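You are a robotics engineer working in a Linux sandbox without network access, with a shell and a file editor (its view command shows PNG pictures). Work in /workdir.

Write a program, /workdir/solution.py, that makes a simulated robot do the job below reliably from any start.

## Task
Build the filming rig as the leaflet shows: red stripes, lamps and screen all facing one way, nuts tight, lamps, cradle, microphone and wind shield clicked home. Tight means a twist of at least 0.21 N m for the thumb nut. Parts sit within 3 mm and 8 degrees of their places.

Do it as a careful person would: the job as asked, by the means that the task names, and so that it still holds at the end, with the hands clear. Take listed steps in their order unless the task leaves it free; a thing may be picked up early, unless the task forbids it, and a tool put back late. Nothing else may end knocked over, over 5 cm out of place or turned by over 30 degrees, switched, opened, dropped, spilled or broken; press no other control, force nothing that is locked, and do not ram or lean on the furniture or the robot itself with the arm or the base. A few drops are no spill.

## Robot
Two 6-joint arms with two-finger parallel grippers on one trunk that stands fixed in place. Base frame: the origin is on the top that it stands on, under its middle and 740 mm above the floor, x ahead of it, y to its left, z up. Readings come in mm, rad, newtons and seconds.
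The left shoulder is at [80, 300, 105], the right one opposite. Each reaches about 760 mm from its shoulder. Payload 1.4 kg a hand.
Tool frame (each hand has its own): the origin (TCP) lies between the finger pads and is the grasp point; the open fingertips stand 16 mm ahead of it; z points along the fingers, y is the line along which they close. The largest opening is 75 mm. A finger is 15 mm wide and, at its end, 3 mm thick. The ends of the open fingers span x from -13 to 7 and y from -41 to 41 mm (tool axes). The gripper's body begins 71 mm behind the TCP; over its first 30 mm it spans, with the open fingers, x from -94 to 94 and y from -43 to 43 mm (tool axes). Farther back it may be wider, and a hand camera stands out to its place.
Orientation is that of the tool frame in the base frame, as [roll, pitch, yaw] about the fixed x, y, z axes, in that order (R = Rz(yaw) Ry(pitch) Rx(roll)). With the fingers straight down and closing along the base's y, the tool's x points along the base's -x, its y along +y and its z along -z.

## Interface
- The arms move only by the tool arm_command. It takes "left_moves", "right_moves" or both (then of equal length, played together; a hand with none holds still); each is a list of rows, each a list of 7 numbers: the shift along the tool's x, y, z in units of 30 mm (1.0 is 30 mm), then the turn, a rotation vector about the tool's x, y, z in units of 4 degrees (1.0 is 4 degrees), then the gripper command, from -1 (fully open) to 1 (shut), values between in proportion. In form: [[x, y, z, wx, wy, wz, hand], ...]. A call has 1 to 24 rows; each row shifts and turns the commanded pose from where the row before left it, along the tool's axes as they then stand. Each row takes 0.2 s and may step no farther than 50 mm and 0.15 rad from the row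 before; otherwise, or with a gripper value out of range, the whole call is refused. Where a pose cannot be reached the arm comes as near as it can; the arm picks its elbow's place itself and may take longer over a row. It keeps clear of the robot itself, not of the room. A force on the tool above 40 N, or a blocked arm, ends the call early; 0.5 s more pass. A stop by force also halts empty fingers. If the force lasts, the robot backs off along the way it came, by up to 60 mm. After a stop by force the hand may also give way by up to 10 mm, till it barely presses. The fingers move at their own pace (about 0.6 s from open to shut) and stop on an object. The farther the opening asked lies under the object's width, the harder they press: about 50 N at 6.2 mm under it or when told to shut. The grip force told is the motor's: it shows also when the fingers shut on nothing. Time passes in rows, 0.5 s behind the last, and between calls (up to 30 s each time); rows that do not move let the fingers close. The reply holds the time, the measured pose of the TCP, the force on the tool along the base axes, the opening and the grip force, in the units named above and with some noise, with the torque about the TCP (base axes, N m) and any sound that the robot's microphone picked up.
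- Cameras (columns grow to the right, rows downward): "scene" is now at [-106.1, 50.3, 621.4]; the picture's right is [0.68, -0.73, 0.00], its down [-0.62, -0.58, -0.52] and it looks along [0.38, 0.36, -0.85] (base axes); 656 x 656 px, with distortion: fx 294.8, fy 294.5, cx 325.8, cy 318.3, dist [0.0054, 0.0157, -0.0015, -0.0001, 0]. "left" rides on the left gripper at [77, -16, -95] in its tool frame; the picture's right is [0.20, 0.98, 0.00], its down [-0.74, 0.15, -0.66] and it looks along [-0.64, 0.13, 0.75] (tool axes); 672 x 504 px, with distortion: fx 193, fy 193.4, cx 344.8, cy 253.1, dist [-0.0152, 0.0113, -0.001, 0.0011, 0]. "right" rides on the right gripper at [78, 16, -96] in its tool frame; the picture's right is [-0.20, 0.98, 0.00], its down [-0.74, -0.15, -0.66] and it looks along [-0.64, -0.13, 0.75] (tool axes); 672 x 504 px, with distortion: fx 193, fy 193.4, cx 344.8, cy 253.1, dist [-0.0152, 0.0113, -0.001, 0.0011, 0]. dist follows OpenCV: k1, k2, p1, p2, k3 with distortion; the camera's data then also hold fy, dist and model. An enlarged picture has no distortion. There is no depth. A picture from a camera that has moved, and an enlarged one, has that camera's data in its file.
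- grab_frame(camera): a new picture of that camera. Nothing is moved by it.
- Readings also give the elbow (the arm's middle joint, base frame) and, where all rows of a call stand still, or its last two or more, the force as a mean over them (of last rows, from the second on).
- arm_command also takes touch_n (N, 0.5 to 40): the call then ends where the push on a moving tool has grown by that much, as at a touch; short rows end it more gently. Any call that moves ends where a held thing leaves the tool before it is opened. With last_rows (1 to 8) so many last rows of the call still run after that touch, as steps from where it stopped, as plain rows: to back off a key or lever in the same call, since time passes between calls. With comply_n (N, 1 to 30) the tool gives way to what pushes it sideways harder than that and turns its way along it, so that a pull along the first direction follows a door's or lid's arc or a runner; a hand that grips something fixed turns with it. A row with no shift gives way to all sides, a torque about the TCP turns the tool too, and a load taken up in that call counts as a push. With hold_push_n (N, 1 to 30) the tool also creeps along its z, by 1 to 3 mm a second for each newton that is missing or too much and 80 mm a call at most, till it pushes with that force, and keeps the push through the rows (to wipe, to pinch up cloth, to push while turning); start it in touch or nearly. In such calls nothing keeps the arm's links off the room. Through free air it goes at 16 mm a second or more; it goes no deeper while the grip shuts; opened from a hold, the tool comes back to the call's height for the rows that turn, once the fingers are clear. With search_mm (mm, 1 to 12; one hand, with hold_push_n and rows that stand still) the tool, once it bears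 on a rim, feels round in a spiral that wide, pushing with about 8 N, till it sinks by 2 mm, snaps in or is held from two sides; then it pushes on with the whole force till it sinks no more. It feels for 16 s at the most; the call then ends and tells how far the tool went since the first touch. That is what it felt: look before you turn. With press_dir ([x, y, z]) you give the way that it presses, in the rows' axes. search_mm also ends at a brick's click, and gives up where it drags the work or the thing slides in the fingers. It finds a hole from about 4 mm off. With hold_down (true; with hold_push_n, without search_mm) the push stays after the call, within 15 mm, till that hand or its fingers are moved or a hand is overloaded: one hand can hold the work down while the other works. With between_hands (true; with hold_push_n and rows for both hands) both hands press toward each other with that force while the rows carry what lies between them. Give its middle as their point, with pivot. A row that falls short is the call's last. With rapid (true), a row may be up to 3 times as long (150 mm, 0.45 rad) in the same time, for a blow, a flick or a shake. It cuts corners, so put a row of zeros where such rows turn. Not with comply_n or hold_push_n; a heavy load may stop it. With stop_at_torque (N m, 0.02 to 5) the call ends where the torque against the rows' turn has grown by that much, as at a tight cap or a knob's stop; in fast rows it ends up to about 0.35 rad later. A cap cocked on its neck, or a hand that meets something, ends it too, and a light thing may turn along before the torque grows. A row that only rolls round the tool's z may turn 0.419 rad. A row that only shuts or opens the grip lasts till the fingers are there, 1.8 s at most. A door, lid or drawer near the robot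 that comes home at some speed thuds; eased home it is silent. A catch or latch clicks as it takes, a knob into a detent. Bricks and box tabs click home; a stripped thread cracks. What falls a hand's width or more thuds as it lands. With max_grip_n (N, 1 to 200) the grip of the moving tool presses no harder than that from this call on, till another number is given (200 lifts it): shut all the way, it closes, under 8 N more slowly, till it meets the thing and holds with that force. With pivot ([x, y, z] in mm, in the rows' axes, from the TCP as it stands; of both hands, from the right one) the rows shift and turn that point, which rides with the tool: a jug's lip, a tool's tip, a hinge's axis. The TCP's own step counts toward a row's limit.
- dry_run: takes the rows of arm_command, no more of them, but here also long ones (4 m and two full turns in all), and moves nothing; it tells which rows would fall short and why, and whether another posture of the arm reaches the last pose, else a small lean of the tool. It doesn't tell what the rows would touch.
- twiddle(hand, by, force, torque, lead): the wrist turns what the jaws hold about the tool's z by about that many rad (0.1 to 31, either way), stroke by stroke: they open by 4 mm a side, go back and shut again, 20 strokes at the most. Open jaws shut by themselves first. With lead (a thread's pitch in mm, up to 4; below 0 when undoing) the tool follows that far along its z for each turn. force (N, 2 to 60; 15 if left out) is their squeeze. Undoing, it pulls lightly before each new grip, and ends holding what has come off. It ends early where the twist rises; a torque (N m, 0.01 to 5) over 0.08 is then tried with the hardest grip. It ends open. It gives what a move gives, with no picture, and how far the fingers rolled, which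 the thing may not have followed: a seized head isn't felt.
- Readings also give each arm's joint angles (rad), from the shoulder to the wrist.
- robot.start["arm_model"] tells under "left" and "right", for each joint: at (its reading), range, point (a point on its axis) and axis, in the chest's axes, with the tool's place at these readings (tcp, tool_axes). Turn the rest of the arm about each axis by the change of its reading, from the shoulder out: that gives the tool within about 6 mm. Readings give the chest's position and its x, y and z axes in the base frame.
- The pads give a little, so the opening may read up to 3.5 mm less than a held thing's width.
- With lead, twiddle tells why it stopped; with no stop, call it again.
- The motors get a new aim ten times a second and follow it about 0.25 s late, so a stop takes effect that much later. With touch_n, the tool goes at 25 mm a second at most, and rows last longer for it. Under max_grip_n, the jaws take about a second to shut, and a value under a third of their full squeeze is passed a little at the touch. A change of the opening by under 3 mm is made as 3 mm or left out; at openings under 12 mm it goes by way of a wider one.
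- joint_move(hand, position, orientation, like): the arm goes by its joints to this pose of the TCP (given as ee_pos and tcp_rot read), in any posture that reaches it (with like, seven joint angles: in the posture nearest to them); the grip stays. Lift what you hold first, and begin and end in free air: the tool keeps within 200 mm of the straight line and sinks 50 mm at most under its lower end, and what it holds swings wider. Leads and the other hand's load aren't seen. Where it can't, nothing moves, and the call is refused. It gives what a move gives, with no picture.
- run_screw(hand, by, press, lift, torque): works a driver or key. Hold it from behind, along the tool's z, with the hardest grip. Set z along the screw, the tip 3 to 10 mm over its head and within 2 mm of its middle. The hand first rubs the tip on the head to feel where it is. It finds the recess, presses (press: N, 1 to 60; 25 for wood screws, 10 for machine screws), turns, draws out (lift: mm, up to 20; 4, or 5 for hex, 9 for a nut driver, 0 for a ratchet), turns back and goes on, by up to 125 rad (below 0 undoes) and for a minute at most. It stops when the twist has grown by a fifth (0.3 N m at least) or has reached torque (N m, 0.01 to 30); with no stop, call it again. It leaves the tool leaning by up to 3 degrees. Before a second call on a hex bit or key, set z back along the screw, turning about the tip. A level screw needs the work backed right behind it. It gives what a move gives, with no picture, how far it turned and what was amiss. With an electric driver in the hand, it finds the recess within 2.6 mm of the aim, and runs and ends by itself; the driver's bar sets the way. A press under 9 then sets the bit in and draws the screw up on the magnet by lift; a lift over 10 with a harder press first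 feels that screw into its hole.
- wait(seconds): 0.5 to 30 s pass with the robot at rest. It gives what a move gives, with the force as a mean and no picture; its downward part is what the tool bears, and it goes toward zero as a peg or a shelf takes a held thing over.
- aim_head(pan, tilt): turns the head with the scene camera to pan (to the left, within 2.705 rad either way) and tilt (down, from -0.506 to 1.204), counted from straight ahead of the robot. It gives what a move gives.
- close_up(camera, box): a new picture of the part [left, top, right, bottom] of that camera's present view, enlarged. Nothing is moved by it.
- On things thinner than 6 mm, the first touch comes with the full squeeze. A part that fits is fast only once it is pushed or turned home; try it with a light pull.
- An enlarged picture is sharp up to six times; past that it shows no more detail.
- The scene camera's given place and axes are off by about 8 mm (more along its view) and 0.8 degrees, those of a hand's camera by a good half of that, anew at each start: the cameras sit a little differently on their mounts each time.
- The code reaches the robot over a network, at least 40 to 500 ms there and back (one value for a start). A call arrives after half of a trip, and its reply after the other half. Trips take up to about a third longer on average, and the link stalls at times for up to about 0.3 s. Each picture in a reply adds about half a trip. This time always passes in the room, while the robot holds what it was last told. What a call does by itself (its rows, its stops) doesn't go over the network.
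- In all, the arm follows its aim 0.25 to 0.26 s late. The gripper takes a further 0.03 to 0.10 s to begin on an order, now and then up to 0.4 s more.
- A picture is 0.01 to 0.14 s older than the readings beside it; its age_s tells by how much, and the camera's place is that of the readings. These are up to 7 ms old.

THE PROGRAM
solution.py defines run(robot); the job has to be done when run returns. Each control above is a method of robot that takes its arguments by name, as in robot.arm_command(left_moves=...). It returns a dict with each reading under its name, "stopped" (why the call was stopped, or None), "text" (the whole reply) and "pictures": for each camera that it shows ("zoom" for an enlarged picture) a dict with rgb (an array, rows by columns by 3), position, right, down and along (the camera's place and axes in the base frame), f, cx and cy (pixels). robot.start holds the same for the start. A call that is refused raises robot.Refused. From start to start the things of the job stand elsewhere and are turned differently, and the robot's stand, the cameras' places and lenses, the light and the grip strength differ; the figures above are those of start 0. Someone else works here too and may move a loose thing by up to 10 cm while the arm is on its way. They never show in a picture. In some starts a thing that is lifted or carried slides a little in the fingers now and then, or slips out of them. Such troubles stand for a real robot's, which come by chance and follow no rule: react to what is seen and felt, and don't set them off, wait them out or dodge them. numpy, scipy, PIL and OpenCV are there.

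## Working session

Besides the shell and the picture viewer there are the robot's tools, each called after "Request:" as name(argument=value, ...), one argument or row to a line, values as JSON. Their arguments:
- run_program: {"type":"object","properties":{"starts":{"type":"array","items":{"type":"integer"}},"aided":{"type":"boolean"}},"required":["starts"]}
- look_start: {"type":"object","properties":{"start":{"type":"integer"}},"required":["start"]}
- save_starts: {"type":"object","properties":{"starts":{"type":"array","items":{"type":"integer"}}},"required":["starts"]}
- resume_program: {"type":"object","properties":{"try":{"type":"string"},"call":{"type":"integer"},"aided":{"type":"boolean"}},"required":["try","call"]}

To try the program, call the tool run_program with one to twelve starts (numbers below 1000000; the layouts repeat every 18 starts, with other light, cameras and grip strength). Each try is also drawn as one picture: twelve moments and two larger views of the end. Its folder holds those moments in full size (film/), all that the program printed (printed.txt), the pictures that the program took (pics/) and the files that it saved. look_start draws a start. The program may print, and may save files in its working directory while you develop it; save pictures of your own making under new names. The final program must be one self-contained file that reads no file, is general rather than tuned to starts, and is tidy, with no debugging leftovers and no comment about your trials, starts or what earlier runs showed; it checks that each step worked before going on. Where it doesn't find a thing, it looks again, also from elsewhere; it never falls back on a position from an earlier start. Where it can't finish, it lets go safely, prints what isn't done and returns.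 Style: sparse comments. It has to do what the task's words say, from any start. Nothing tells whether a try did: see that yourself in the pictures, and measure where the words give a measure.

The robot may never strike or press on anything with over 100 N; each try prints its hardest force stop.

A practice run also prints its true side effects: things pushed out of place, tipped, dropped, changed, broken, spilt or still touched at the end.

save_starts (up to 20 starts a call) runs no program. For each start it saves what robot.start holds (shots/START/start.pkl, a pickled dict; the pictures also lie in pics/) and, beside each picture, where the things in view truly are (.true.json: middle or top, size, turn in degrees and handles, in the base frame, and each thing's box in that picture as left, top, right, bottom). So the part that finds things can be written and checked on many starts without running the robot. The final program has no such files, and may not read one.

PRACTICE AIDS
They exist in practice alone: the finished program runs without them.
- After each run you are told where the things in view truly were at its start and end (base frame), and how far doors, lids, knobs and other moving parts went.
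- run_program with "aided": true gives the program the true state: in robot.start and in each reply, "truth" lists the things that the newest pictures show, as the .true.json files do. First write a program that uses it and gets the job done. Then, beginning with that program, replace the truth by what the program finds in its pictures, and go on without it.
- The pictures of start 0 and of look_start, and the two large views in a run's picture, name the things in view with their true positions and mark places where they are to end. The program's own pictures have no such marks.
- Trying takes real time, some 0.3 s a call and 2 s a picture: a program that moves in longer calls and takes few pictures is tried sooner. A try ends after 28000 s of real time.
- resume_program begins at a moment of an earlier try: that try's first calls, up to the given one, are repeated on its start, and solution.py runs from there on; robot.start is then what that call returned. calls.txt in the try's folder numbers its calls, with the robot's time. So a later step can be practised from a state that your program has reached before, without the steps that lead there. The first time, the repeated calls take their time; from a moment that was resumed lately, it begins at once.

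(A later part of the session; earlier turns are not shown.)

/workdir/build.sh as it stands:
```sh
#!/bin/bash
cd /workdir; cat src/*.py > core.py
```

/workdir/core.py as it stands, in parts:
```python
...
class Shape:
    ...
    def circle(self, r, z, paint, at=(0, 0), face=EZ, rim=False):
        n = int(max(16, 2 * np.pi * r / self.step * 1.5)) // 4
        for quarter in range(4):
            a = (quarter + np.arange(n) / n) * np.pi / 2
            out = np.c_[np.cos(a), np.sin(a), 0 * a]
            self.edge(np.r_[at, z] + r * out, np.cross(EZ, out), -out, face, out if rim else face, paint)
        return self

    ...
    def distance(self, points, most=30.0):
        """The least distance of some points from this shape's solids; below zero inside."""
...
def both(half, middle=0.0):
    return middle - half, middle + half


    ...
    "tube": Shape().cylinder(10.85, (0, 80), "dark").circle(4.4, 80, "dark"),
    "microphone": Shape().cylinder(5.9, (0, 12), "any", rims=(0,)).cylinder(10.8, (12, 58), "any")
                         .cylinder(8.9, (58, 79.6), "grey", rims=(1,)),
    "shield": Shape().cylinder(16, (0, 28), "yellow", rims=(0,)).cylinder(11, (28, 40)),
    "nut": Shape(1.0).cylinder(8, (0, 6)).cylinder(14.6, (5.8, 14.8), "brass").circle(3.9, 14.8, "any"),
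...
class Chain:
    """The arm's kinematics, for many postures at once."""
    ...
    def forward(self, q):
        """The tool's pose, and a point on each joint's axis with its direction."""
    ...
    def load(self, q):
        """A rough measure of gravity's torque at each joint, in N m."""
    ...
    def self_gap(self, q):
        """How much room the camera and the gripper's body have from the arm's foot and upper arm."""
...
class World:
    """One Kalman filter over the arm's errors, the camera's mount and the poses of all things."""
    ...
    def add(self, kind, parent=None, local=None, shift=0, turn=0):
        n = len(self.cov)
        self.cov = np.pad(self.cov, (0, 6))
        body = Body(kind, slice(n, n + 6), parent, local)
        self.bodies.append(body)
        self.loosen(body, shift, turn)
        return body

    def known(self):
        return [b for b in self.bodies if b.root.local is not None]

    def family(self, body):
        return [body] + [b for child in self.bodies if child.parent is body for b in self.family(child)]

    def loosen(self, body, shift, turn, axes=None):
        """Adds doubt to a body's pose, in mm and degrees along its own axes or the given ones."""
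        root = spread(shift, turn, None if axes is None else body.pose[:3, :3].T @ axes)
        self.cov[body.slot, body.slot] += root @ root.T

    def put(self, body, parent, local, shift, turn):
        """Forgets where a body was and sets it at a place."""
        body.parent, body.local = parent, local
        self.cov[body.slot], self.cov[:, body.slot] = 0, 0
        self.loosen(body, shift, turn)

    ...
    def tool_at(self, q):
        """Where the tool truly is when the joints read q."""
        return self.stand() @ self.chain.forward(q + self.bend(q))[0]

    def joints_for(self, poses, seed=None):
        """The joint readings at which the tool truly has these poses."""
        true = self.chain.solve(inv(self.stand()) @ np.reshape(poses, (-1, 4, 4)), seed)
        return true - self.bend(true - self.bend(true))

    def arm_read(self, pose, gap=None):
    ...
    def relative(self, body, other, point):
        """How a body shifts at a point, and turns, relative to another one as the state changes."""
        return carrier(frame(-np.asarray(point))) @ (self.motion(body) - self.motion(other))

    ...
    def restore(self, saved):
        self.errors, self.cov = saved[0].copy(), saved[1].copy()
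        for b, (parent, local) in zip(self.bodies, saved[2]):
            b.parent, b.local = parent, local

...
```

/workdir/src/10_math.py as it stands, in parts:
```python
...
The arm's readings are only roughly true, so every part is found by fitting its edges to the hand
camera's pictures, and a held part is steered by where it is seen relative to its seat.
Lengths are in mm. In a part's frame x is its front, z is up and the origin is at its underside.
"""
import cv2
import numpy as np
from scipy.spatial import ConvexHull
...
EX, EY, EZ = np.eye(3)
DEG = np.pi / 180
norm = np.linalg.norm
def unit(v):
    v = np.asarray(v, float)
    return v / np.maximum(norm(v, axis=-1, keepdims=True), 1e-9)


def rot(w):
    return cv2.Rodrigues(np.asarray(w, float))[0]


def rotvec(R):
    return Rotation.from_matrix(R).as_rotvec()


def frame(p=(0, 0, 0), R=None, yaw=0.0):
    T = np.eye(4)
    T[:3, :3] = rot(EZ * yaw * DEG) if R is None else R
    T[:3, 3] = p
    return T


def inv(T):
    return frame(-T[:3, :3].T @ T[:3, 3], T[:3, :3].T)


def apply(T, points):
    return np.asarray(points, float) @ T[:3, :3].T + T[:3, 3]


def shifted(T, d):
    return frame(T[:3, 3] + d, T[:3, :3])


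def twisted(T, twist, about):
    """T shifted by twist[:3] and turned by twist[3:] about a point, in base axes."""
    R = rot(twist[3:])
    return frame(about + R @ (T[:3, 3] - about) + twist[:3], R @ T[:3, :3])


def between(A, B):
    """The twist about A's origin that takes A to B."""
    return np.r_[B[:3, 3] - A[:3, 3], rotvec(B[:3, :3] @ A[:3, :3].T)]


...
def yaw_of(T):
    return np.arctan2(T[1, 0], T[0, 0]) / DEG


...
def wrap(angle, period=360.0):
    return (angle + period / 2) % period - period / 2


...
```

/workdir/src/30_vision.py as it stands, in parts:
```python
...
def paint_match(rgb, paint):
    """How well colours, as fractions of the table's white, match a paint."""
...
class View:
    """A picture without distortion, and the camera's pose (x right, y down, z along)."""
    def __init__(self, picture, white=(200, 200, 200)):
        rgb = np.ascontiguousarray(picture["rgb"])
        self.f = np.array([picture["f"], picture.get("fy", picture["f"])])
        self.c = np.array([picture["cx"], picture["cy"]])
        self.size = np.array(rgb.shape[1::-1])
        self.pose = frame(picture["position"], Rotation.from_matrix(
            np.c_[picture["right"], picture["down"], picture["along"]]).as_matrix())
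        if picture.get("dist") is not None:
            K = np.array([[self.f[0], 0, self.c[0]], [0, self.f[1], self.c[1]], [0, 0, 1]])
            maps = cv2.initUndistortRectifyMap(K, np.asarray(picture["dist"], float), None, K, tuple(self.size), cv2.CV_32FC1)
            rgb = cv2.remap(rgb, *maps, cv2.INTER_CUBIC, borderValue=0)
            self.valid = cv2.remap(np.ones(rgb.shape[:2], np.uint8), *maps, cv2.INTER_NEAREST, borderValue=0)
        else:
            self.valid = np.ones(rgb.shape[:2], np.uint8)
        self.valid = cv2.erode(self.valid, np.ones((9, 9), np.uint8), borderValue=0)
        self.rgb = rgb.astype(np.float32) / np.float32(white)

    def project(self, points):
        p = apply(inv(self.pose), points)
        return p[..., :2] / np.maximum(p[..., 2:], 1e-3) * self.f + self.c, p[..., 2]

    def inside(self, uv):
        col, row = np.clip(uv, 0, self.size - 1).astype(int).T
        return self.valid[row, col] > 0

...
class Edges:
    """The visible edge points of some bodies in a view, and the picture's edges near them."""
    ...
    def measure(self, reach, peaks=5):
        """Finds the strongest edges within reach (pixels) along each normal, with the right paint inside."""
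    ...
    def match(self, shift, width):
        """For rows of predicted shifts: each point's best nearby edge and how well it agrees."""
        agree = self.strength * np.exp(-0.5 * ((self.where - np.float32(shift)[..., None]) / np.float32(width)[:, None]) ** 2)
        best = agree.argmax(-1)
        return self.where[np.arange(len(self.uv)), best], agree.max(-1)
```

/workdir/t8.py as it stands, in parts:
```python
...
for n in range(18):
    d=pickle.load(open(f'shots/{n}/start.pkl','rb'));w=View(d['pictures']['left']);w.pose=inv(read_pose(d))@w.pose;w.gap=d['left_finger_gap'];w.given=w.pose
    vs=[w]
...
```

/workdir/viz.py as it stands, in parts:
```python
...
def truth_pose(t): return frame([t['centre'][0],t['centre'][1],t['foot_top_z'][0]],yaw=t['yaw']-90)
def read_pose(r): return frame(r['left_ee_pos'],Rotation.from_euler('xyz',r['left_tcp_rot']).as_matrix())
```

```bash
cd /workdir; sed -i 's/"shield": Shape().cylinder(16, (0, 28), "yellow", rims=(0,)).cylinder(11, (28, 40)),/"shield": Shape().cylinder(16.8, (0, 28), "yellow", rims=(0,)).cylinder(12, (28, 40)),/' src/25_models.py
cat > src/55_motion.py <<'E'


class Trouble(Exception):
    """A step that did not work."""


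def pose_in(reply):
    return frame(reply["left_ee_pos"], Rotation.from_euler("xyz", reply["left_tcp_rot"]).as_matrix())


def tool_pose(point, heading, tilt):
    """Fingers down, leaning by tilt toward the heading; the camera is on the side behind."""
    return frame(point, rot(EZ * heading * DEG) @ rot(-EY * tilt * DEG) @ np.diag([-1.0, 1, -1]))


def cloud(bodies, T):
    """Points on the skin of some bodies, in the frame T."""
    return np.vstack([apply(inv(T) @ b.pose, b.shape.skin) for b in bodies])


class Obstacles:
    def __init__(self, bodies):
        self.items = []
        for b in bodies:
            corners = apply(b.pose, b.shape.corners)
            self.items.append((inv(b.pose), b.shape, corners.min(0), corners.max(0)))

    def gap(self, points, most=20.0):
        """The least distance of some points from the table and these bodies."""
        lo, hi = points.min(0), points.max(0)
        most = min(most, lo[2])
        for T, shape, low, high in self.items:
            reach = max(most, 0)
            if (lo < high + reach).all() and (hi > low - reach).all():
                near = ((points > low - reach) & (points < high + reach)).all(1)
                most = min(most, shape.distance(apply(T, points[near]), reach))
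        return most


class Arm:
    """Moves the tool to true poses, as far as the world knows the arm's errors."""

    def __init__(self, robot, world):
        self.robot, self.world, self.chain = robot, world, world.chain
        self.hand = -1.0
        self.take(robot.start)
        self.aim = self.read

    @property
    def pose(self):
        return self.world.tool.pose

    def take(self, reply):
        self.reply, self.read, self.gap = reply, pose_in(reply), reply["left_finger_gap"]
        self.force = np.array(reply.get("left_mean force", reply["left_force"]))
        self.world.arm_read(self.read, self.gap)

    def play(self, poses, **options):
        """Commands poses in the readings' terms; returns why the arm stopped early, if it did."""
        rows = []
        for T in poses:
            step = inv(self.aim) @ T
            rows.append([float(v) for v in (*step[:3, 3] / 30, *rotvec(step[:3, :3]) / (4 * DEG), self.hand)])
            self.aim = T
        for i in range(0, len(rows), 24):
            self.take(self.robot.arm_command(left_moves=rows[i:i + 24], **options))
            if self.reply["stopped"]:
                self.aim = self.read
                return self.reply["stopped"]

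    def grip(self, gap, **options):
        self.hand = float(np.clip(1 - gap / 37.5, -1, 1))
        return self.play([self.aim], **options)

    def move(self, goal, step=10.0, **options):
        """A straight move that keeps the command's present lead over the tool."""
        start = self.pose
        twist = between(start, goal)
        n = int(max(norm(twist[:3]) / step, norm(twist[3:]) / (step * 0.006))) + 1
        q = self.world.joints_for([twisted(start, twist * k / n, start[:3, 3]) for k in range(n + 1)], self.world.q)
        if not np.isfinite(q).all():
            raise Trouble("a pose is out of reach")
        poses = self.chain.forward(q)[0]
        lead = between(poses[0], self.aim)
        return self.play([twisted(T, lead, T[:3, 3]) for T in poses[1:]], **options)

    def settle(self, goal, within=0.4, tries=3):
        """Takes out what sag and friction have left of a free move."""
        for _ in range(tries):
            miss = between(self.pose, goal)
            if norm(miss[:3]) + 50 * norm(miss[3:]) < within:
                break
            self.move(goal)

    def travel(self, goal):
        """Goes by the joints to a pose, around all that is known to stand in the way."""
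        end = self.world.joints_for(goal)[0]
        if self.chain.room(end) < 0:
            raise Trouble("a pose is out of reach")
        self.aim = self.read
        legs = [[]]
        for a, b in pairwise(self.route(self.world.q, end)):
            n = int(1.5 * self.length(a, b) / 36) + 2
            if len(legs[-1]) + n > 24:
                legs.append([])
            t = np.arange(1, n + 1) / n
            legs[-1] += list(self.chain.forward(a + np.outer(t * t * (3 - 2 * t), b - a))[0])
        for leg in legs:
            if self.play(leg):
                raise Trouble("the arm was stopped on its way")

    def length(self, a, b):
        """How far the tool goes between two postures, with a turn of one radian as 260 mm."""
        T = self.chain.forward(np.linspace(a, b, 9))[0]
        turns = norm(rotvec(T[1:, :3, :3] @ T[:-1, :3, :3].swapaxes(1, 2)), axis=1)
        return 8 * max(norm(np.diff(T[:, :3, 3], axis=0), axis=1).max(), 260 * turns.max())

    def above(self, q):
        """Ways up from a posture, each a list of postures; the tool leans out where it must."""
        T = self.world.tool_at(q)
        out = unit((T[:3, 3] - self.chain.foot) * (1, 1, 0))
        ways = [[]]
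        for rise in (20, 50, 90, 140, 200):
            poses = [twisted(T, np.r_[rise * EZ + away * out, np.cross(out, EZ) * lean * DEG], T[:3, 3])
                     for away, lean in ((0, 0), (0, 8), (15, 8), (0, 16), (25, 16), (10, 25), (50, 25), (30, 35), (80, 35), (80, 50))]
            found = self.world.joints_for(poses, q)
            found = found[(self.chain.room(found) > 1) & (self.chain.self_gap(found) > 4)]
            if len(found):
                ways += [way + [found[0]] for way in ways[:3]]
        return ways

    def route(self, start, end, margin=14.0):
        world = self.world
        carried = world.family(world.tool)
        points = cloud(carried, self.pose)
        room = Obstacles([b for b in world.known() if b not in carried])
        ends = world.tool_at(np.array([start, end]))
        tight = np.array([room.gap(apply(T, points)) for T in ends]) - 2.5

        @cache
        def slack(a, b):
            q = np.linspace(a, b, int(self.length(a, b) / 10) + 2)
            least = min(0, self.chain.self_gap(q).min() - min(2, self.chain.self_gap(np.array([start, end])).min()))
            for T in world.tool_at(q):
                away = norm(ends[:, :3, 3] - T[:3, 3], axis=1)
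                least = min(least, room.gap(apply(T, points), margin) - min(margin, *(tight + 0.12 * away)))
                if least < -6:
                    break
            return least

        paths = [[start, *up, *down[::-1], end] for up in self.above(start) for down in self.above(end)]
        paths.sort(key=lambda path: norm(np.diff(path, axis=0) * (1, 1, 1, 0.6, 0.4, 0.2), axis=1).sum() + 0.05 * len(path))
        best = -6, None
        for path in paths:
            least = 0
            for a, b in sorted(pairwise(map(tuple, path)), key=lambda leg: norm(np.subtract(*leg))):
                least = min(least, slack(a, b))
                if least <= best[0]:
                    break
            if least > best[0]:
                best = least, path
            if least == 0:
                break
        if best[1] is None:
            raise Trouble("no clear way for the arm")
        return best[1]
E
cat > src/60_eye.py <<'E'


SIGNS = {
    "base": (12, 4, [("grey", (-66, 54), both(126)), ("red", (59, 67), both(124))]),
    "tray": (20, 6, [("wood", both(81), both(91))]),
    "bar": (14, 2, [("red", (13, 18), both(153))]),
    "remote": (18, 15, [("grey", both(4), both(4, -11)), ("grey", both(4), both(4, 11))]),
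    "nut": (11, 360, [("brass", both(11), both(11))]),
    "shield": (18, 360, [("yellow", both(13), both(13))]),
}
TABLE, CELL = np.array([(40, -260), (560, 960)]), 2.0


class Eye:
    """Looks with the hand camera and tells the world what it sees."""

    def __init__(self, robot, world):
        self.robot, self.world = robot, world
        first = View(robot.start["pictures"]["left"])
        self.lens = first
        self.mount = inv(pose_in(robot.start)) @ first.pose
        self.white = self.table_colour(first)

    def table_colour(self, view):
        view.pose = self.world.camera.pose
        grid = np.mgrid[200:450:5, 0:700:5, 0:1].reshape(3, -1).T
        uv, depth = view.project(grid)
        rgb = view.rgb[tuple(uv[view.inside(uv) & (depth > 0)].astype(int).T[::-1])] * view.white
        level = rgb.min(1)
        return np.median(rgb[level > np.percentile(level, 55)], axis=0)

    def picture(self, points=None):
        """A new picture, enlarged to hold these points if any are given."""
        if points is None:
            view = View(self.robot.grab_frame(camera="left")["pictures"]["left"], self.white)
        else:
            self.lens.pose, size = self.world.camera.pose, self.lens.size
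            uv = self.lens.project(points)[0].clip(0, size)
            half = size * np.clip((np.ptp(uv, axis=0) / size).max() / 2 + 0.02, 1 / 10, 0.5)
            middle = ((uv.min(0) + uv.max(0)) / 2).clip(half, size - half)
            box = [int(v) for v in np.r_[middle - half, middle + half]]
            view = View(self.robot.close_up(camera="left", box=box)["pictures"]["zoom"], self.white)
        self.world.arm_read(view.pose @ inv(self.mount))
        view.pose = self.world.camera.pose
        return view

    def fit(self, view, bodies, least=0.35, loosen=None):
        """Fits bodies, also with more doubt if loosen adds some; a poor fit is not taken in."""
        world = self.world
        first = world.save()
        best = world.fit(view, bodies)
        if loosen and not best > 0.85:
            plain = world.save()
            world.restore(first)
            loosen()
            share = world.fit(view, bodies)
            if share > np.nan_to_num(best) + 0.07:
                best = share
            else:
                world.restore(plain)
        if not best >= least:
            world.restore(first)
        view.pose = world.camera.pose
        return best

    def uncovered(self, view, bodies):
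        """Where the picture is valid and shows none of these bodies."""
        mask = view.valid.copy()
        for b in bodies:
            for _, corners in b.shape.solids:
                uv, depth = view.project(apply(b.pose, corners))
                if (depth > 5).sum() > 2:
                    hull = cv2.convexHull(uv[depth > 5].clip(-3000, 3000).astype(np.int32))
                    cv2.fillConvexPoly(mask, hull, 0)
        return cv2.erode(mask, np.ones((5, 5), np.uint8))

    def sightings(self, view, sign, others):
        """The likeliest (score, x, y, yaw) of a pattern of paints, on a top view of the table."""
        height, yaw_step, patches = sign
        x, y = np.meshgrid(*(np.arange(lo, hi, CELL) for lo, hi in TABLE.T))
        uv, depth = view.project(np.dstack([x, y, 0 * x + height]))
        uv = np.where(depth[..., None] > 30, uv, -9).astype(np.float32)
        eye = view.pose[:3, 3]
        seen = cv2.remap(self.uncovered(view, others), uv, None, cv2.INTER_NEAREST, borderValue=0)
        seen = np.float32(seen * (np.hypot(x - eye[0], y - eye[1]) < 1.7 * eye[2]))
        if not seen.any():
            return []
        left, top, w, h = cv2.boundingRect(np.uint8(seen))
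        x, y, uv, seen = (a[top:top + h, left:left + w] for a in (x, y, uv, seen))
        rgb = cv2.remap(view.rgb, uv, None, cv2.INTER_LINEAR)
        maps = {paint: np.float32(paint_match(rgb, paint)) * seen for paint, _, _ in patches}
        n = int(max(np.hypot(np.abs(xs).max(), np.abs(ys).max()) for _, xs, ys in patches) / CELL) + 9
        grid = np.mgrid[-n:n + 1, -n:n + 1][::-1] * CELL
        best, best_yaw = np.zeros_like(seen), np.zeros_like(seen)
        for yaw in np.arange(-180, 180, yaw_step) % 360 if yaw_step < 360 else [0]:
            u, v = np.tensordot(rot(EZ * yaw * DEG)[:2, :2].T, grid, 1)
            score = 1
            for paint, xs, ys in patches:
                beyond = np.max([xs[0] - u, u - xs[1], ys[0] - v, v - ys[1]], axis=0)
                gap = 3 + 0.04 * max(np.ptp(xs), np.ptp(ys)) * (min(np.ptp(xs), np.ptp(ys)) > 20)
                inner, ring = (np.float32(k) / k.sum() for k in (beyond <= 0, (beyond > gap) & (beyond < 2 * gap)))
                shown, shown_ring, on, off = (cv2.filter2D(m, -1, k, borderType=cv2.BORDER_CONSTANT) for m, k in (
                    (seen, inner), (seen, ring), (maps[paint], inner), (maps[paint], ring)))
                score = score * (on / np.maximum(shown, 0.7) - off / np.maximum(shown_ring, 0.3)).clip(0) * (shown_ring > 0.4)
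            score = score ** (1 / len(patches))
            best_yaw[score > best] = yaw
            best = np.maximum(best, score)
        peaks = np.argwhere((best > 0.2) & (best == cv2.dilate(best, np.ones((n | 1, n | 1)))))
        return sorted(((best[i, j], x[i, j], y[i, j], best_yaw[i, j]) for i, j in peaks), reverse=True)[:3]

    def find(self, view, body):
        """Searches a picture for a thing that stands on the table."""
        world = self.world
        first, group = world.save(), world.family(body)
        others = [b for b in world.known() if b not in group and b is not world.camera]
        best = 0.42, first
        for _, x, y, yaw in self.sightings(view, SIGNS[body.kind], others):
            turns = {"tray": (0, 90, 180, 270), "bar": (0, 180), "remote": (0, 180)}.get(body.kind, (0,))
            for turn in sorted(turns, key=lambda turn: abs(wrap(yaw + turn))):
                world.restore(first)
                pose = frame((x, y, 0), yaw=yaw + turn)
                if body.kind == "bar" and turn:
                    pose = pose @ frame((-30.4, 0, 0))
                world.put(body, None, pose, (60, 60, 0), (0, 0, 0 if body.kind in ("nut", "shield") else 20))
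                across = np.linalg.svd([pose[:3, 3] - world.camera.pose[:3, 3]])[2][1:]
                rows = world.relative(body, world.camera, pose[:3, 3])
                world.measure(np.vstack([across @ rows[:3], rows[5]]), np.zeros(3), (4, 4, 4 * DEG))
                share = world.fit(view, group, tries=1500)
                if share > best[0] + 0.04:
                    best = share, world.save()
                if best[0] > 0.62:
                    break
        world.restore(best[1])
        view.pose = world.camera.pose
        return best[1] is not first
E
python3 - <<'E'
s=open('/workdir/src/10_math.py').read()
s=s.replace('import cv2\n','from functools import cache\nfrom itertools import pairwise\n\nimport cv2\n')
open('/workdir/src/10_math.py','w').write(s)
s=open('/workdir/src/30_vision.py').read()
s=s.replace("        self.rgb = rgb.astype(np.float32) / np.float32(white)","        self.white = np.float32(white)\n        self.rgb = rgb / self.white")
open('/workdir/src/30_vision.py','w').write(s)
E
cat > src/70_task.py <<'E'


class Builder:
    def __init__(self, robot):
        self.robot = robot
        mount = inv(pose_in(robot.start)) @ View(robot.start["pictures"]["left"]).pose
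        self.world = world = World(Chain(robot.start), mount)
        self.arm, self.eye = Arm(robot, world), Eye(robot, world)
        self.base, self.bar, self.remote, self.shield = map(world.add, ("base", "bar", "remote", "shield"))
        self.nuts = [world.add("nut"), world.add("nut")]
        self.trays = lamp_tray, phone_tray = world.add("tray"), world.add("tray")

        def slotted(kind, tray, *place):
            return world.add(kind, tray, frame(place), (0.4, 0.4, 0.1), (0.7, 0.7, 0 if kind in ("tube", "microphone") else 1))

        self.lamps = [slotted("lamp", lamp_tray, -50, y, 8) for y in (-48, 48)]
        self.batteries = [slotted("battery", lamp_tray, 10, y, 4) for y in (-48, 48)]
        self.filters = [slotted("filter", lamp_tray, 60, y, 4) for y in (-48, 48)]
        self.phone, self.cradle = slotted("phone", phone_tray, -60, 0, 4), slotted("cradle", phone_tray, -5, 0, 8)
        self.tubes = [slotted("tube", phone_tray, 55, y, 4) for y in (0, 62)]
        self.microphone = slotted("microphone", phone_tray, 55, -62, 8)

    def standing(self):
        return [b for b in self.world.bodies if b.parent is None and b is not self.world.tool]

    def glance(self):
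        """Takes a wide picture, follows what is known in it and searches it for what is not."""
        view = self.eye.picture()
        for body in sorted(self.standing(), key=lambda b: -np.ptp(b.shape.corners[:, 0])):
            if body.local is not None:
                self.eye.fit(view, self.world.family(body))
        for body in sorted(self.standing(), key=lambda b: -np.ptp(b.shape.corners[:, 0])):
            if body.local is None:
                self.eye.find(view, body)
        return view

    def survey(self):
        world, arm = self.world, self.arm
        self.eye.fit(View(self.robot.start["pictures"]["left"], self.eye.white), world.fingers)
        arm.move(shifted(arm.pose, (-20, 0, 0)))
        for bearing, reach, height, heading, tilt in (
                (0, 260, 200, 70, 10), (-35, 250, 200, 30, 15), (-55, 240, 200, -120, 10), (0, 260, 200, -70, 10),
                (35, 280, 190, -20, 15), (50, 280, 190, 110, 10)):
            at = world.chain.foot + apply(frame(yaw=bearing), (reach, 0, height))
            pose = tool_pose(at, heading, tilt)
            out = unit((at - world.chain.foot) * (1, 1, 0))
            poses = [twisted(pose, np.r_[0, 0, 0, np.cross(out, EZ) * lean * DEG], at) for lean in range(0, 45, 4)]
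            arm.travel(poses[np.argmax(world.chain.room(world.joints_for(poses)) > 2)])
            self.glance()


def run(robot):
    Builder(robot).survey()
E
cat > dev.py <<'E'
"""Dev harness: logs replies, draws fits, compares with truth."""
import sys,os,pickle,time,traceback
sys.path.insert(0,'/workdir')
import core
from core import *
np.set_printoptions(precision=2,suppress=True,linewidth=190)
class Proxy:
    def __init__(s,robot): s._r=robot; s.start=robot.start; s.Refused=robot.Refused; s.n=0; s.log=[]; s.truth={}; s.npic=0; s.note(robot.start)
    def note(s,r):
        if r.get('truth'): s.last_truth=r['truth']
    def __getattr__(s,k):
        if k.startswith('_'): raise AttributeError(k)
        f=getattr(s._r,k)
        def call(**kw):
            s.n+=1; r=f(**kw); s.note(r)
            if r.get('pictures'): s.npic+=1
            s.log.append((k,kw,r))
            if r.get('stopped') : print(f'   [{s.n}] STOP',r['stopped'])
            for key in r:
                if 'sound' in key or 'heard' in key: print(f'   [{s.n}] SOUND',key,r[key])
            return r
        return call
class Replay:
    class Refused(Exception): pass
    def __init__(s,path): s.start,s.rec=pickle.load(open(path,'rb')); s.i=0
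    def __getattr__(s,k):
        if k.startswith('_'): raise AttributeError(k)
        def call(**kw):
            if s.i>=len(s.rec): raise SystemExit('end of log')
            kk,_,r=s.rec[s.i]; s.i+=1
            if kk!=k: raise SystemExit(f'diverged at {s.i}: {k} vs {kk}')
            return r
        return call
def overlay(world,view,bodies,s=1):
    im=(255*np.clip(view.rgb*0.8,0,1)**(1/1.4)).astype('u1')
    if s!=1: im=cv2.resize(im,None,fx=s,fy=s,interpolation=cv2.INTER_CUBIC)
    bl=[b for b in world.known() if b is not world.camera]
    if bodies:
        e=Edges(view,bodies,bl,most=4000)
        if len(e.uv):
            e.measure(np.full(len(e.uv),4.)); ag=e.match(np.zeros(len(e.uv)),np.maximum(1.0,0.4*view.f[0]/e.depth))[1]
            for (u,v),a in zip((e.uv+.5)*s-.5,ag):
                cv2.circle(im,(int(u*16),int(v*16)),11,(0,255,0) if a>.3 else (255,0,255),-1,cv2.LINE_AA,4)
    return im
STATE={'view':None,'R':None,'world':None,'out':'.','verbose':True}
def flush():
    v=STATE['view']
    if v is not None:
        w=STATE['world']; v.pose=w.camera.pose
        im=overlay(w,v,[b for b in w.known() if b not in(w.camera,w.tool)])
        cv2.imwrite(f"{STATE['out']}/ov{v.n:04d}.jpg",im[:,:,::-1],[1,90]); STATE['view']=None
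def hook(R):
    STATE['R']=R
    if getattr(core,'_hooked',0): return
    core._hooked=1
    pic=Eye.picture
    def picture(s,*a,**k):
        flush(); v=pic(s,*a,**k); v.n=STATE['R'].n; STATE['view']=v; STATE['world']=s.world; return v
    Eye.picture=picture
    take=Arm.take
    def take2(s,r): flush(); take(s,r)
    Arm.take=take2
    fit=Eye.fit
    def fit2(s,view,bodies,*a,**k):
        w=s.world; b=bodies[0]; rel=inv(w.camera.pose)@b.pose; t=time.time(); r=fit(s,view,bodies,*a,**k)
        d=between(b.pose,w.camera.pose@rel)
        if r==r and STATE['verbose']: print(f'   [{getattr(view,"n",0)}] fit {b.kind}+{len(bodies)-1} {r:.2f} moved {-d[:3].round(1)} {norm(d[3:])/DEG:.1f}deg {time.time()-t:.1f}s')
        return r
    Eye.fit=fit2
    find=Eye.find
    def find2(s,view,body,*a,**k):
        t=time.time(); r=find(s,view,body,*a,**k)
        if r or STATE['verbose']>1: print(f'   [{getattr(view,"n",0)}] find {body.kind} {r}',body.pose[:3,3].round() if r else '',round(yaw_of(body.pose)) if r else '',f'{time.time()-t:.1f}s')
        return r
    Eye.find=find2
def save(R,name='log.pkl'):
    flush(); pickle.dump((R.start,R.log),open(name,'wb'))
def report(B):
    w=B.world
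    print('errors',w.errors[:6]/DEG,w.errors[6:12]/DEG,w.errors[18:]*[1,1,1,57,57,57])
    T=inv(B.base.pose) if B.base.local is not None else np.eye(4)
    for b in B.standing(): print('  ',b.kind,None if b.local is None else ((T@b.pose)[:3,3].round(1),round(yaw_of(T@b.pose),1)))
E
cat > solution.py <<'E'
import sys; sys.path.insert(0,'/workdir')
from dev import *
def run(robot):
    R=Proxy(robot); hook(R); t=time.time()
    try:
        B=Builder(R); print(B.eye.white); B.survey(); report(B)
    except Exception: traceback.print_exc(file=sys.stdout)
    save(R); print('real',time.time()-t)
E
./build.sh; python3 --version; python3 - <<'E'
from dev import *
d=pickle.load(open('shots/4/start.pkl','rb'))
class F:
    start=d
    class Refused(Exception): pass
B=Builder(F);print(B.eye.white)
t=time.time();print(B.eye.fit(View(d['pictures']['left'],B.eye.white),B.world.fingers),time.time()-t,B.world.camera.local[:3,3])
w=B.world
for bearing, reach, height, heading, tilt in ((0, 260, 200, 70, 10), (-35, 250, 200, 30, 15), (-55, 240, 200, -120, 10), (0, 260, 200, -70, 10),(35, 280, 190, -20, 15), (50, 280, 190, 110, 10)):
    at = w.chain.foot + apply(frame(yaw=bearing), (reach, 0, height));pose = tool_pose(at, heading, tilt);out = unit((at - w.chain.foot) * (1, 1, 0))
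    poses = [twisted(pose, np.r_[0, 0, 0, np.cross(out, EZ) * lean * DEG], at) for lean in range(0, 45, 4)]
    q=w.joints_for(poses);print(w.chain.room(q))
t=time.time();print(np.array(B.arm.route(w.q,q[5])),time.time()-t)
E
```

```text
Python 3.13.15
[178. 170. 158.]
0.9337632934878327 0.04704475402832031 [ 82.7  -18.18 -93.28]
[-1.88  2.14  6.18 10.24 14.31 18.4  22.51 26.64 30.78 34.95 39.14 43.36]
[ 0.39  4.25  8.14 12.05 15.98 19.93 23.89 27.88 31.88 35.9  39.95 43.09]
[-1.23  2.49  6.25 10.02 13.82 17.63 21.46 25.3  29.15 33.02 36.9  40.8 ]
[-1.88  2.14  6.18 10.24 14.31 18.4  22.51 26.64 30.78 34.95 39.14 43.36]
[ 5.28  9.55 13.84 18.14 22.45 26.79 31.15 35.53 39.95 44.41 47.24 43.23]
[ 1.87  6.15 10.44 14.74 19.05 23.38 27.73 32.1  36.49 40.92 45.39 45.98]
[[ 0.01  0.45  1.33  1.4   1.57  0.01]
 [-0.93 -0.26  1.83  1.13  1.7   0.99]] 0.33913183212280273
```

```bash
cd /workdir; sed -i '/arm.move(shifted(arm.pose, (-20, 0, 0)))/d' src/70_task.py; ./build.sh
```

```text
(no output)
```

Request:
run_program(
  starts=[0,1,4],
  aided=true,
)

```text
start 0: the program ran to its end; ended at 85 s after 14 calls; force stops 0; side effects: none; picture: runs/011_start0/film.png
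truly, at the start (base frame, mm): rig base middle [240.0, 400.0, 61.0], turned 90.0 degrees; cross bar middle [395.0, 383.0, 7.0], turned 87.0 degrees; spacer tube middle [272.0, 727.0, 44.0], turned 98.0 degrees; battery pack middle [195.0, 55.0, 31.0], turned 82.0 degrees; warm filter middle [245.0, 48.0, 35.0], turned 82.0 degrees; spacer tube middle [263.0, 788.0, 44.0], turned 98.0 degrees; battery pack middle [209.0, 150.0, 31.0], turned 82.0 degrees; warm filter middle [258.0, 143.0, 35.0], turned 82.0 degrees; smartphone middle [158.0, 710.0, 40.0], turned 98.0 degrees; shutter remote middle [393.0, 79.0, 9.0], turned 61.0 degrees; thumb nut middle [447.0, 617.0, 8.0], turned 83.0 degrees; video lamp middle [132.0, 64.0, 44.0], turned 82.0 degrees; thumb nut middle [398.0, 697.0, 8.0], turned 105.0 degrees; video lamp middle [146.0, 159.0, 44.0], turned 82.0 degrees; phone cradle middle [213.0, 718.0, 45.0], turned 98.0 degrees; stick microphone middle [281.0, 665.0, 49.0], turned 98.0 degrees
truly, at the end (base frame, mm): rig base middle [240.0, 400.0, 61.0], turned 90.0 degrees; cross bar middle [395.0, 383.0, 7.0], turned 87.0 degrees; spacer tube middle [272.0, 727.0, 44.0], turned 98.0 degrees; battery pack middle [195.0, 55.0, 31.0], turned 82.0 degrees; warm filter middle [245.0, 48.0, 35.0], turned 82.0 degrees; battery pack middle [209.0, 150.0, 31.0], turned 82.0 degrees; warm filter middle [258.0, 143.0, 35.0], turned 82.0 degrees; smartphone middle [158.0, 710.0, 40.0], turned 98.0 degrees; shutter remote middle [393.0, 79.0, 9.0], turned 61.0 degrees; thumb nut middle [447.0, 617.0, 8.0], turned 83.0 degrees; video lamp middle [132.0, 64.0, 44.0], turned 82.0 degrees; thumb nut middle [398.0, 697.0, 8.0], turned 105.0 degrees; video lamp middle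 [146.0, 159.0, 44.0], turned 82.0 degrees; phone cradle middle [213.0, 718.0, 45.0], turned 98.0 degrees; stick microphone middle [281.0, 665.0, 49.0], turned 98.0 degrees; wind shield middle [359.0, 180.0, 20.0], turned 62.0 degrees
[204. 197. 184.]
   [0] fit left finger+1 0.92 moved [  4.2   4.2 -11. ] 0.3deg 0.0s
   [2] find base True [255. 399.   0.] -1 4.3s
   [2] find bar True [418. 376.  -0.] -7 5.0s
   [2] find nut True [485. 604.   0.] 0 0.2s
   [2] find nut True [442. 688.   0.] 0 0.1s
   [4] fit base+0 0.76 moved [11.7 -4.5  2.5] 0.6deg 0.1s
   [4] fit bar+0 0.76 moved [-0.7 -1.2 -0.3] 0.3deg 0.0s
   [4] find shield True [384. 178.   0.] 0 0.1s
   [4] find remote True [408.  73.   0.] -29 1.1s
   [7] fit remote+0 0.83 moved [-1.8 -2.5 -0.8] 0.5deg 0.0s
   [7] find tray True [205.  99.  -0.] -8 1.7s
   [9] fit tray+6 0.78 moved [-0.5 -4.6  0.5] 0.3deg 0.4s
   [9] fit base+0 0.94 moved [-0.6 -1.  -0.5] 0.2deg 0.1s
   [9] fit bar+0 0.88 moved [-0.1  1.   0.5] 0.1deg 0.1s
   [9] fit shield+0 0.06 moved [ 0. -0.  0.] 0.0deg 0.1s
   [9] fit remote+0 0.78 moved [-0.2 -0.  -0. ] 0.1deg 0.0s
   [11] fit tray+6 0.80 moved [ 2.5 -3.9  2.2] 0.6deg 0.1s
   [11] fit base+0 0.74 moved [0.2 0.2 0.6] 0.1deg 0.1s
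   [11] fit bar+0 0.72 moved [ 0.1 -0.3 -0. ] 0.1deg 0.1s
   [11] fit shield+0 0.15 moved [-0. -0.  0.] 0.0deg 0.1s
   [11] fit remote+0 0.63 moved [-0.1 -0.1  0.1] 0.0deg 0.0s
   [11] fit nut+0 0.86 moved [1.1 1.9 0.3] 0.0deg 0.0s
   [11] fit nut+0 0.87 moved [1.2 2.  0.2] 0.0deg 0.0s
   [14] fit base+0 0.79 moved [-1.9  0.2 -0.3] 0.3deg 0.1s
   [14] fit bar+0 0.84 moved [0.3 0.6 0.3] 0.2deg 0.0s
   [14] fit nut+0 0.91 moved [0.3 0.5 0.4] 0.1deg 0.0s
   [14] fit nut+0 0.80 moved [0.4 0.  0.1] 0.1deg 0.0s
   [14] find tray True [240. 712.   0.] 7 1.0s
errors [ 0.   -0.6  -0.77 -3.33 -3.04  1.02] [ 0.    0.12 -0.02 -0.09  1.21 -0.  ] [-0.    0.   -3.4   0.45 -0.44 -0.  ]
   base (array([0., 0., 0.]), np.float64(-0.0))
   bar (array([155.1, -17.2,   0. ]), np.float64(-2.6))
   remote (array([ 153.2, -321.2,   -0. ]), np.float64(-28.7))
   shield (array([ 129.1, -216.4,   -0. ]), np.float64(0.8))
   nut (array([206.8, 216.5,   0. ]), np.float64(0.8))
   nut (array([157.8, 296.9,   0. ]), np.float64(0.8))
   tray (array([ -47.7, -296.2,   -0. ]), np.float64(-8.3))
   tray (array([-22. , 318.8,   0. ]), np.float64(8.0))
real 139.9631564617157

start 1: the program ran to its end; ended at 84 s after 14 calls; force stops 0; side effects: none; picture: runs/011_start1/film.png
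truly, at the start (base frame, mm): rig base middle [240.0, 400.0, 61.0], turned 90.0 degrees; cross bar middle [393.0, 385.0, 7.0], turned 97.0 degrees; spacer tube middle [262.0, 719.0, 44.0], turned 65.0 degrees; battery pack middle [193.0, 36.0, 31.0], turned 83.0 degrees; warm filter middle [242.0, 30.0, 35.0], turned 83.0 degrees; spacer tube middle [288.0, 775.0, 44.0], turned 65.0 degrees; battery pack middle [205.0, 132.0, 31.0], turned 83.0 degrees; warm filter middle [255.0, 125.0, 35.0], turned 83.0 degrees; smartphone middle [158.0, 767.0, 40.0], turned 65.0 degrees; shutter remote middle [426.0, 133.0, 9.0], turned 88.0 degrees; thumb nut middle [304.0, 571.0, 8.0], turned 108.0 degrees; video lamp middle [129.0, 44.0, 44.0], turned 83.0 degrees; thumb nut middle [422.0, 617.0, 8.0], turned 104.0 degrees; video lamp middle [142.0, 140.0, 44.0], turned 83.0 degrees; phone cradle middle [208.0, 744.0, 45.0], turned 65.0 degrees; stick microphone middle [236.0, 662.0, 49.0], turned 65.0 degrees
truly, at the end (base frame, mm): rig base middle [240.0, 400.0, 61.0], turned 90.0 degrees; cross bar middle [393.0, 385.0, 7.0], turned 97.0 degrees; spacer tube middle [262.0, 719.0, 44.0], turned 65.0 degrees; battery pack middle [193.0, 36.0, 31.0], turned 83.0 degrees; warm filter middle [242.0, 30.0, 35.0], turned 83.0 degrees; spacer tube middle [288.0, 775.0, 44.0], turned 65.0 degrees; battery pack middle [205.0, 132.0, 31.0], turned 83.0 degrees; warm filter middle [255.0, 125.0, 35.0], turned 83.0 degrees; smartphone middle [158.0, 767.0, 40.0], turned 65.0 degrees; shutter remote middle [426.0, 133.0, 9.0], turned 88.0 degrees; thumb nut middle [304.0, 571.0, 8.0], turned 108.0 degrees; video lamp middle [129.0, 44.0, 44.0], turned 83.0 degrees; thumb nut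 middle [422.0, 617.0, 8.0], turned 104.0 degrees; video lamp middle [142.0, 140.0, 44.0], turned 83.0 degrees; phone cradle middle [208.0, 744.0, 45.0], turned 65.0 degrees; stick microphone middle [236.0, 662.0, 49.0], turned 65.0 degrees
[205. 202. 191.]
   [0] fit left finger+1 0.90 moved [ 5.3 -2.2  0.2] 0.2deg 0.0s
   [2] find base True [226. 391.   0.] 4 4.3s
   [2] find bar True [376. 388.   0.] 13 3.6s
   [2] find nut True [269. 564.   0.] 0 0.2s
   [2] find nut True [380. 619.   0.] 0 0.1s
   [4] fit base+0 0.71 moved [-12.5   0.5  -3. ] 1.1deg 0.1s
   [4] fit bar+0 0.66 moved [-0.6 -0.6 -0.6] 0.2deg 0.0s
   [4] fit nut+0 0.58 moved [-0.7 -0.1 -0.1] 0.0deg 0.0s
   [4] fit nut+0 0.51 moved [-0.2  0.6  0.1] 0.0deg 0.0s
   [4] find shield True [346. 114.   0.] 0 0.1s
   [4] find remote True [418. 128.   0.] -2 2.0s
   [7] fit shield+0 0.29 moved [-0. -0.  0.] 0.0deg 0.0s
   [7] fit remote+0 0.89 moved [-4.7 -2.2 -4.1] 0.8deg 0.0s
   [7] find tray True [178.  79.   0.] -7 1.7s
   [9] fit tray+6 0.74 moved [ 2.6  0.3 -1.8] 0.5deg 0.5s
   [9] fit base+0 0.94 moved [ 0.7 -0.1 -0.3] 0.1deg 0.1s
   [9] fit bar+0 0.79 moved [-0.6  0.6 -0.3] 0.1deg 0.1s
   [9] fit shield+0 0.11 moved [0. 0. 0.] 0.0deg 0.1s
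   [9] fit remote+0 0.54 moved [-0.3 -0.1  0. ] 0.1deg 0.1s
   [11] fit tray+6 0.77 moved [ 1.5  1.5 -1.8] 0.3deg 0.2s
   [11] fit base+0 0.74 moved [-1.1  0.5  1.8] 0.4deg 0.2s
   [11] fit bar+0 0.68 moved [-0.2 -0.3 -0.3] 0.1deg 0.1s
   [11] fit shield+0 0.20 moved [0. 0. 0.] 0.0deg 0.1s
   [11] fit remote+0 0.57 moved [-0.3 -0.1  0.1] 0.2deg 0.1s
   [11] fit nut+0 0.82 moved [0.4 1.2 0. ] 0.1deg 0.1s
   [11] fit nut+0 0.84 moved [1.  1.6 0.3] 0.1deg 0.1s
   [14] fit base+0 0.77 moved [-3.3  2.8 -1.3] 0.6deg 0.1s
   [14] fit bar+0 0.87 moved [0.2 0.7 0.1] 0.3deg 0.0s
   [14] fit nut+0 0.76 moved [0.1 0.2 0.2] 0.1deg 0.0s
   [14] fit nut+0 0.81 moved [0.5 0.2 0.4] 0.1deg 0.0s
errors [ 0.   -0.08  1.43  1.3  -2.77 -4.77] [-0.    0.12  0.04  0.25  0.33 -0.  ] [-0.    0.    2.67  0.04 -1.04  0.  ]
   base (array([0., 0., 0.]), np.float64(-0.0))
   bar (array([153.5, -16.1,  -0. ]), np.float64(6.8))
   remote (array([ 185.4, -268.3,   -0. ]), np.float64(-2.0))
   shield (array([ 113.7, -281.2,   -0. ]), np.float64(0.4))
   nut (array([ 64.9, 170.3,   0. ]), np.float64(0.4))
   nut (array([182.2, 216.6,   0. ]), np.float64(0.4))
   tray (array([ -51.8, -315.5,   -0. ]), np.float64(-7.5))
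   tray None
real 137.00889420509338

start 4: the program ran to its end; ended at 87 s after 14 calls; force stops 0; side effects: none; picture: runs/011_start4/film.png
truly, at the start (base frame, mm): rig base middle [240.0, 350.0, 61.0], turned 90.0 degrees; cross bar middle [363.0, 356.0, 7.0], turned 93.0 degrees; spacer tube middle [238.0, 681.0, 44.0], turned 92.0 degrees; battery pack middle [205.0, -23.0, 31.0], turned 90.0 degrees; warm filter middle [255.0, -23.0, 35.0], turned 90.0 degrees; spacer tube middle [235.0, 743.0, 44.0], turned 92.0 degrees; battery pack middle [205.0, 73.0, 31.0], turned 90.0 degrees; warm filter middle [255.0, 73.0, 35.0], turned 90.0 degrees; smartphone middle [123.0, 677.0, 40.0], turned 92.0 degrees; shutter remote middle [437.0, 62.0, 9.0], turned 70.0 degrees; thumb nut middle [345.0, 557.0, 8.0], turned 108.0 degrees; video lamp middle [141.0, -22.0, 44.0], turned 90.0 degrees; thumb nut middle [363.0, 637.0, 8.0], turned 112.0 degrees; video lamp middle [141.0, 74.0, 44.0], turned 90.0 degrees; phone cradle middle [178.0, 679.0, 45.0], turned 92.0 degrees; stick microphone middle [240.0, 619.0, 49.0], turned 92.0 degrees
truly, at the end (base frame, mm): rig base middle [240.0, 350.0, 61.0], turned 90.0 degrees; cross bar middle [363.0, 356.0, 7.0], turned 93.0 degrees; spacer tube middle [238.0, 681.0, 44.0], turned 92.0 degrees; battery pack middle [205.0, -23.0, 31.0], turned 90.0 degrees; warm filter middle [255.0, -23.0, 35.0], turned 90.0 degrees; spacer tube middle [235.0, 743.0, 44.0], turned 92.0 degrees; battery pack middle [205.0, 73.0, 31.0], turned 90.0 degrees; warm filter middle [255.0, 73.0, 35.0], turned 90.0 degrees; smartphone middle [123.0, 677.0, 40.0], turned 92.0 degrees; shutter remote middle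 [437.0, 62.0, 9.0], turned 70.0 degrees; thumb nut middle [345.0, 557.0, 8.0], turned 108.0 degrees; video lamp middle [141.0, -22.0, 44.0], turned 90.0 degrees; thumb nut middle [363.0, 637.0, 8.0], turned 112.0 degrees; video lamp middle [141.0, 74.0, 44.0], turned 90.0 degrees; phone cradle middle [178.0, 679.0, 45.0], turned 92.0 degrees; stick microphone middle [240.0, 619.0, 49.0], turned 92.0 degrees
[178. 170. 158.]
   [0] fit left finger+1 0.93 moved [5.1 2.1 2.9] 0.2deg 0.1s
   [2] find base True [245. 352.   0.] 1 2.4s
   [2] find bar True [377. 356.  -0.] 1 2.5s
   [2] find nut True [366. 557.   0.] 0 0.1s
   [2] find nut True [387. 635.   0.] 0 0.1s
   [4] fit base+0 0.67 moved [ 5.4 -3.9  0.1] 0.4deg 0.3s
   [4] fit bar+0 0.62 moved [-0.4 -1.4  0.1] 0.2deg 0.1s
   [4] fit nut+0 0.48 moved [-0.5 -0.  -0.1] 0.2deg 0.0s
   [4] fit nut+0 0.45 moved [-0.2  0.4  0.1] 0.1deg 0.0s
   [4] find shield True [376. 137.   0.] 0 0.1s
   [4] find remote True [446.  64.  -0.] -19 1.0s
   [7] fit shield+0 0.31 moved [-0.  0. -0.] 0.0deg 0.0s
   [7] fit remote+0 0.78 moved [-4.9 -2.2 -6. ] 1.3deg 0.1s
   [7] find tray True [203.  25.   0.] 1 2.2s
   [9] fit tray+6 0.70 moved [ 3.  -4.5  2. ] 0.5deg 0.2s
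   [9] fit base+0 0.83 moved [-0.3 -0.2 -0.2] 0.1deg 0.1s
   [9] fit bar+0 0.78 moved [-0.1  0.2 -0.3] 0.1deg 0.1s
   [9] fit shield+0 0.05 moved [ 0.  0. -0.] 0.0deg 0.0s
   [9] fit remote+0 0.44 moved [-0.4 -0.1  0. ] 0.0deg 0.0s
   [11] fit tray+6 0.66 moved [ 3.  -1.1  1.1] 0.3deg 0.1s
   [11] fit base+0 0.66 moved [0.2 0.3 0.6] 0.1deg 0.1s
   [11] fit bar+0 0.65 moved [ 0.1 -0.4 -0.2] 0.1deg 0.1s
   [11] fit shield+0 0.09 moved [ 0.  0. -0.] 0.0deg 0.1s
   [11] fit remote+0 0.44 moved [-0.2  0.  -0.1] 0.0deg 0.0s
   [11] fit nut+0 0.83 moved [0.6 1.4 0.2] 0.0deg 0.0s
   [11] fit nut+0 0.83 moved [0.7 2.5 0.2] 0.0deg 0.0s
   [14] fit base+0 0.70 moved [-1.5  1.9 -1.4] 0.6deg 0.1s
   [14] fit bar+0 0.86 moved [-0.   0.1 -0.6] 0.1deg 0.0s
   [14] fit nut+0 0.78 moved [0.4 0.4 0.4] 0.1deg 0.0s
   [14] fit nut+0 0.70 moved [0.3 0.1 0.2] 0.1deg 0.0s
   [14] find tray True [192. 678.  -0.] 2 1.1s
errors [ 0.   -0.02 -0.41 -1.7  -0.34 -0.64] [ 0.    0.17 -0.01 -0.08  0.99  0.  ] [-0.    0.   -0.03  0.41 -0.93  0.  ]
   base (array([0., 0., 0.]), np.float64(-0.0))
   bar (array([123. ,   5.4,  -0. ]), np.float64(2.5))
   remote (array([ 196.3, -287.8,   -0. ]), np.float64(-20.3))
   shield (array([ 128.1, -213.8,   -0. ]), np.float64(0.1))
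   nut (array([105.5, 206.6,   0. ]), np.float64(0.1))
   nut (array([123.7, 286.7,   0. ]), np.float64(0.1))
   tray (array([ -45.3, -325.2,   -0. ]), np.float64(-0.1))
   tray (array([-57.1, 328.8,   0. ]), np.float64(1.9))
real 145.91195225715637
```

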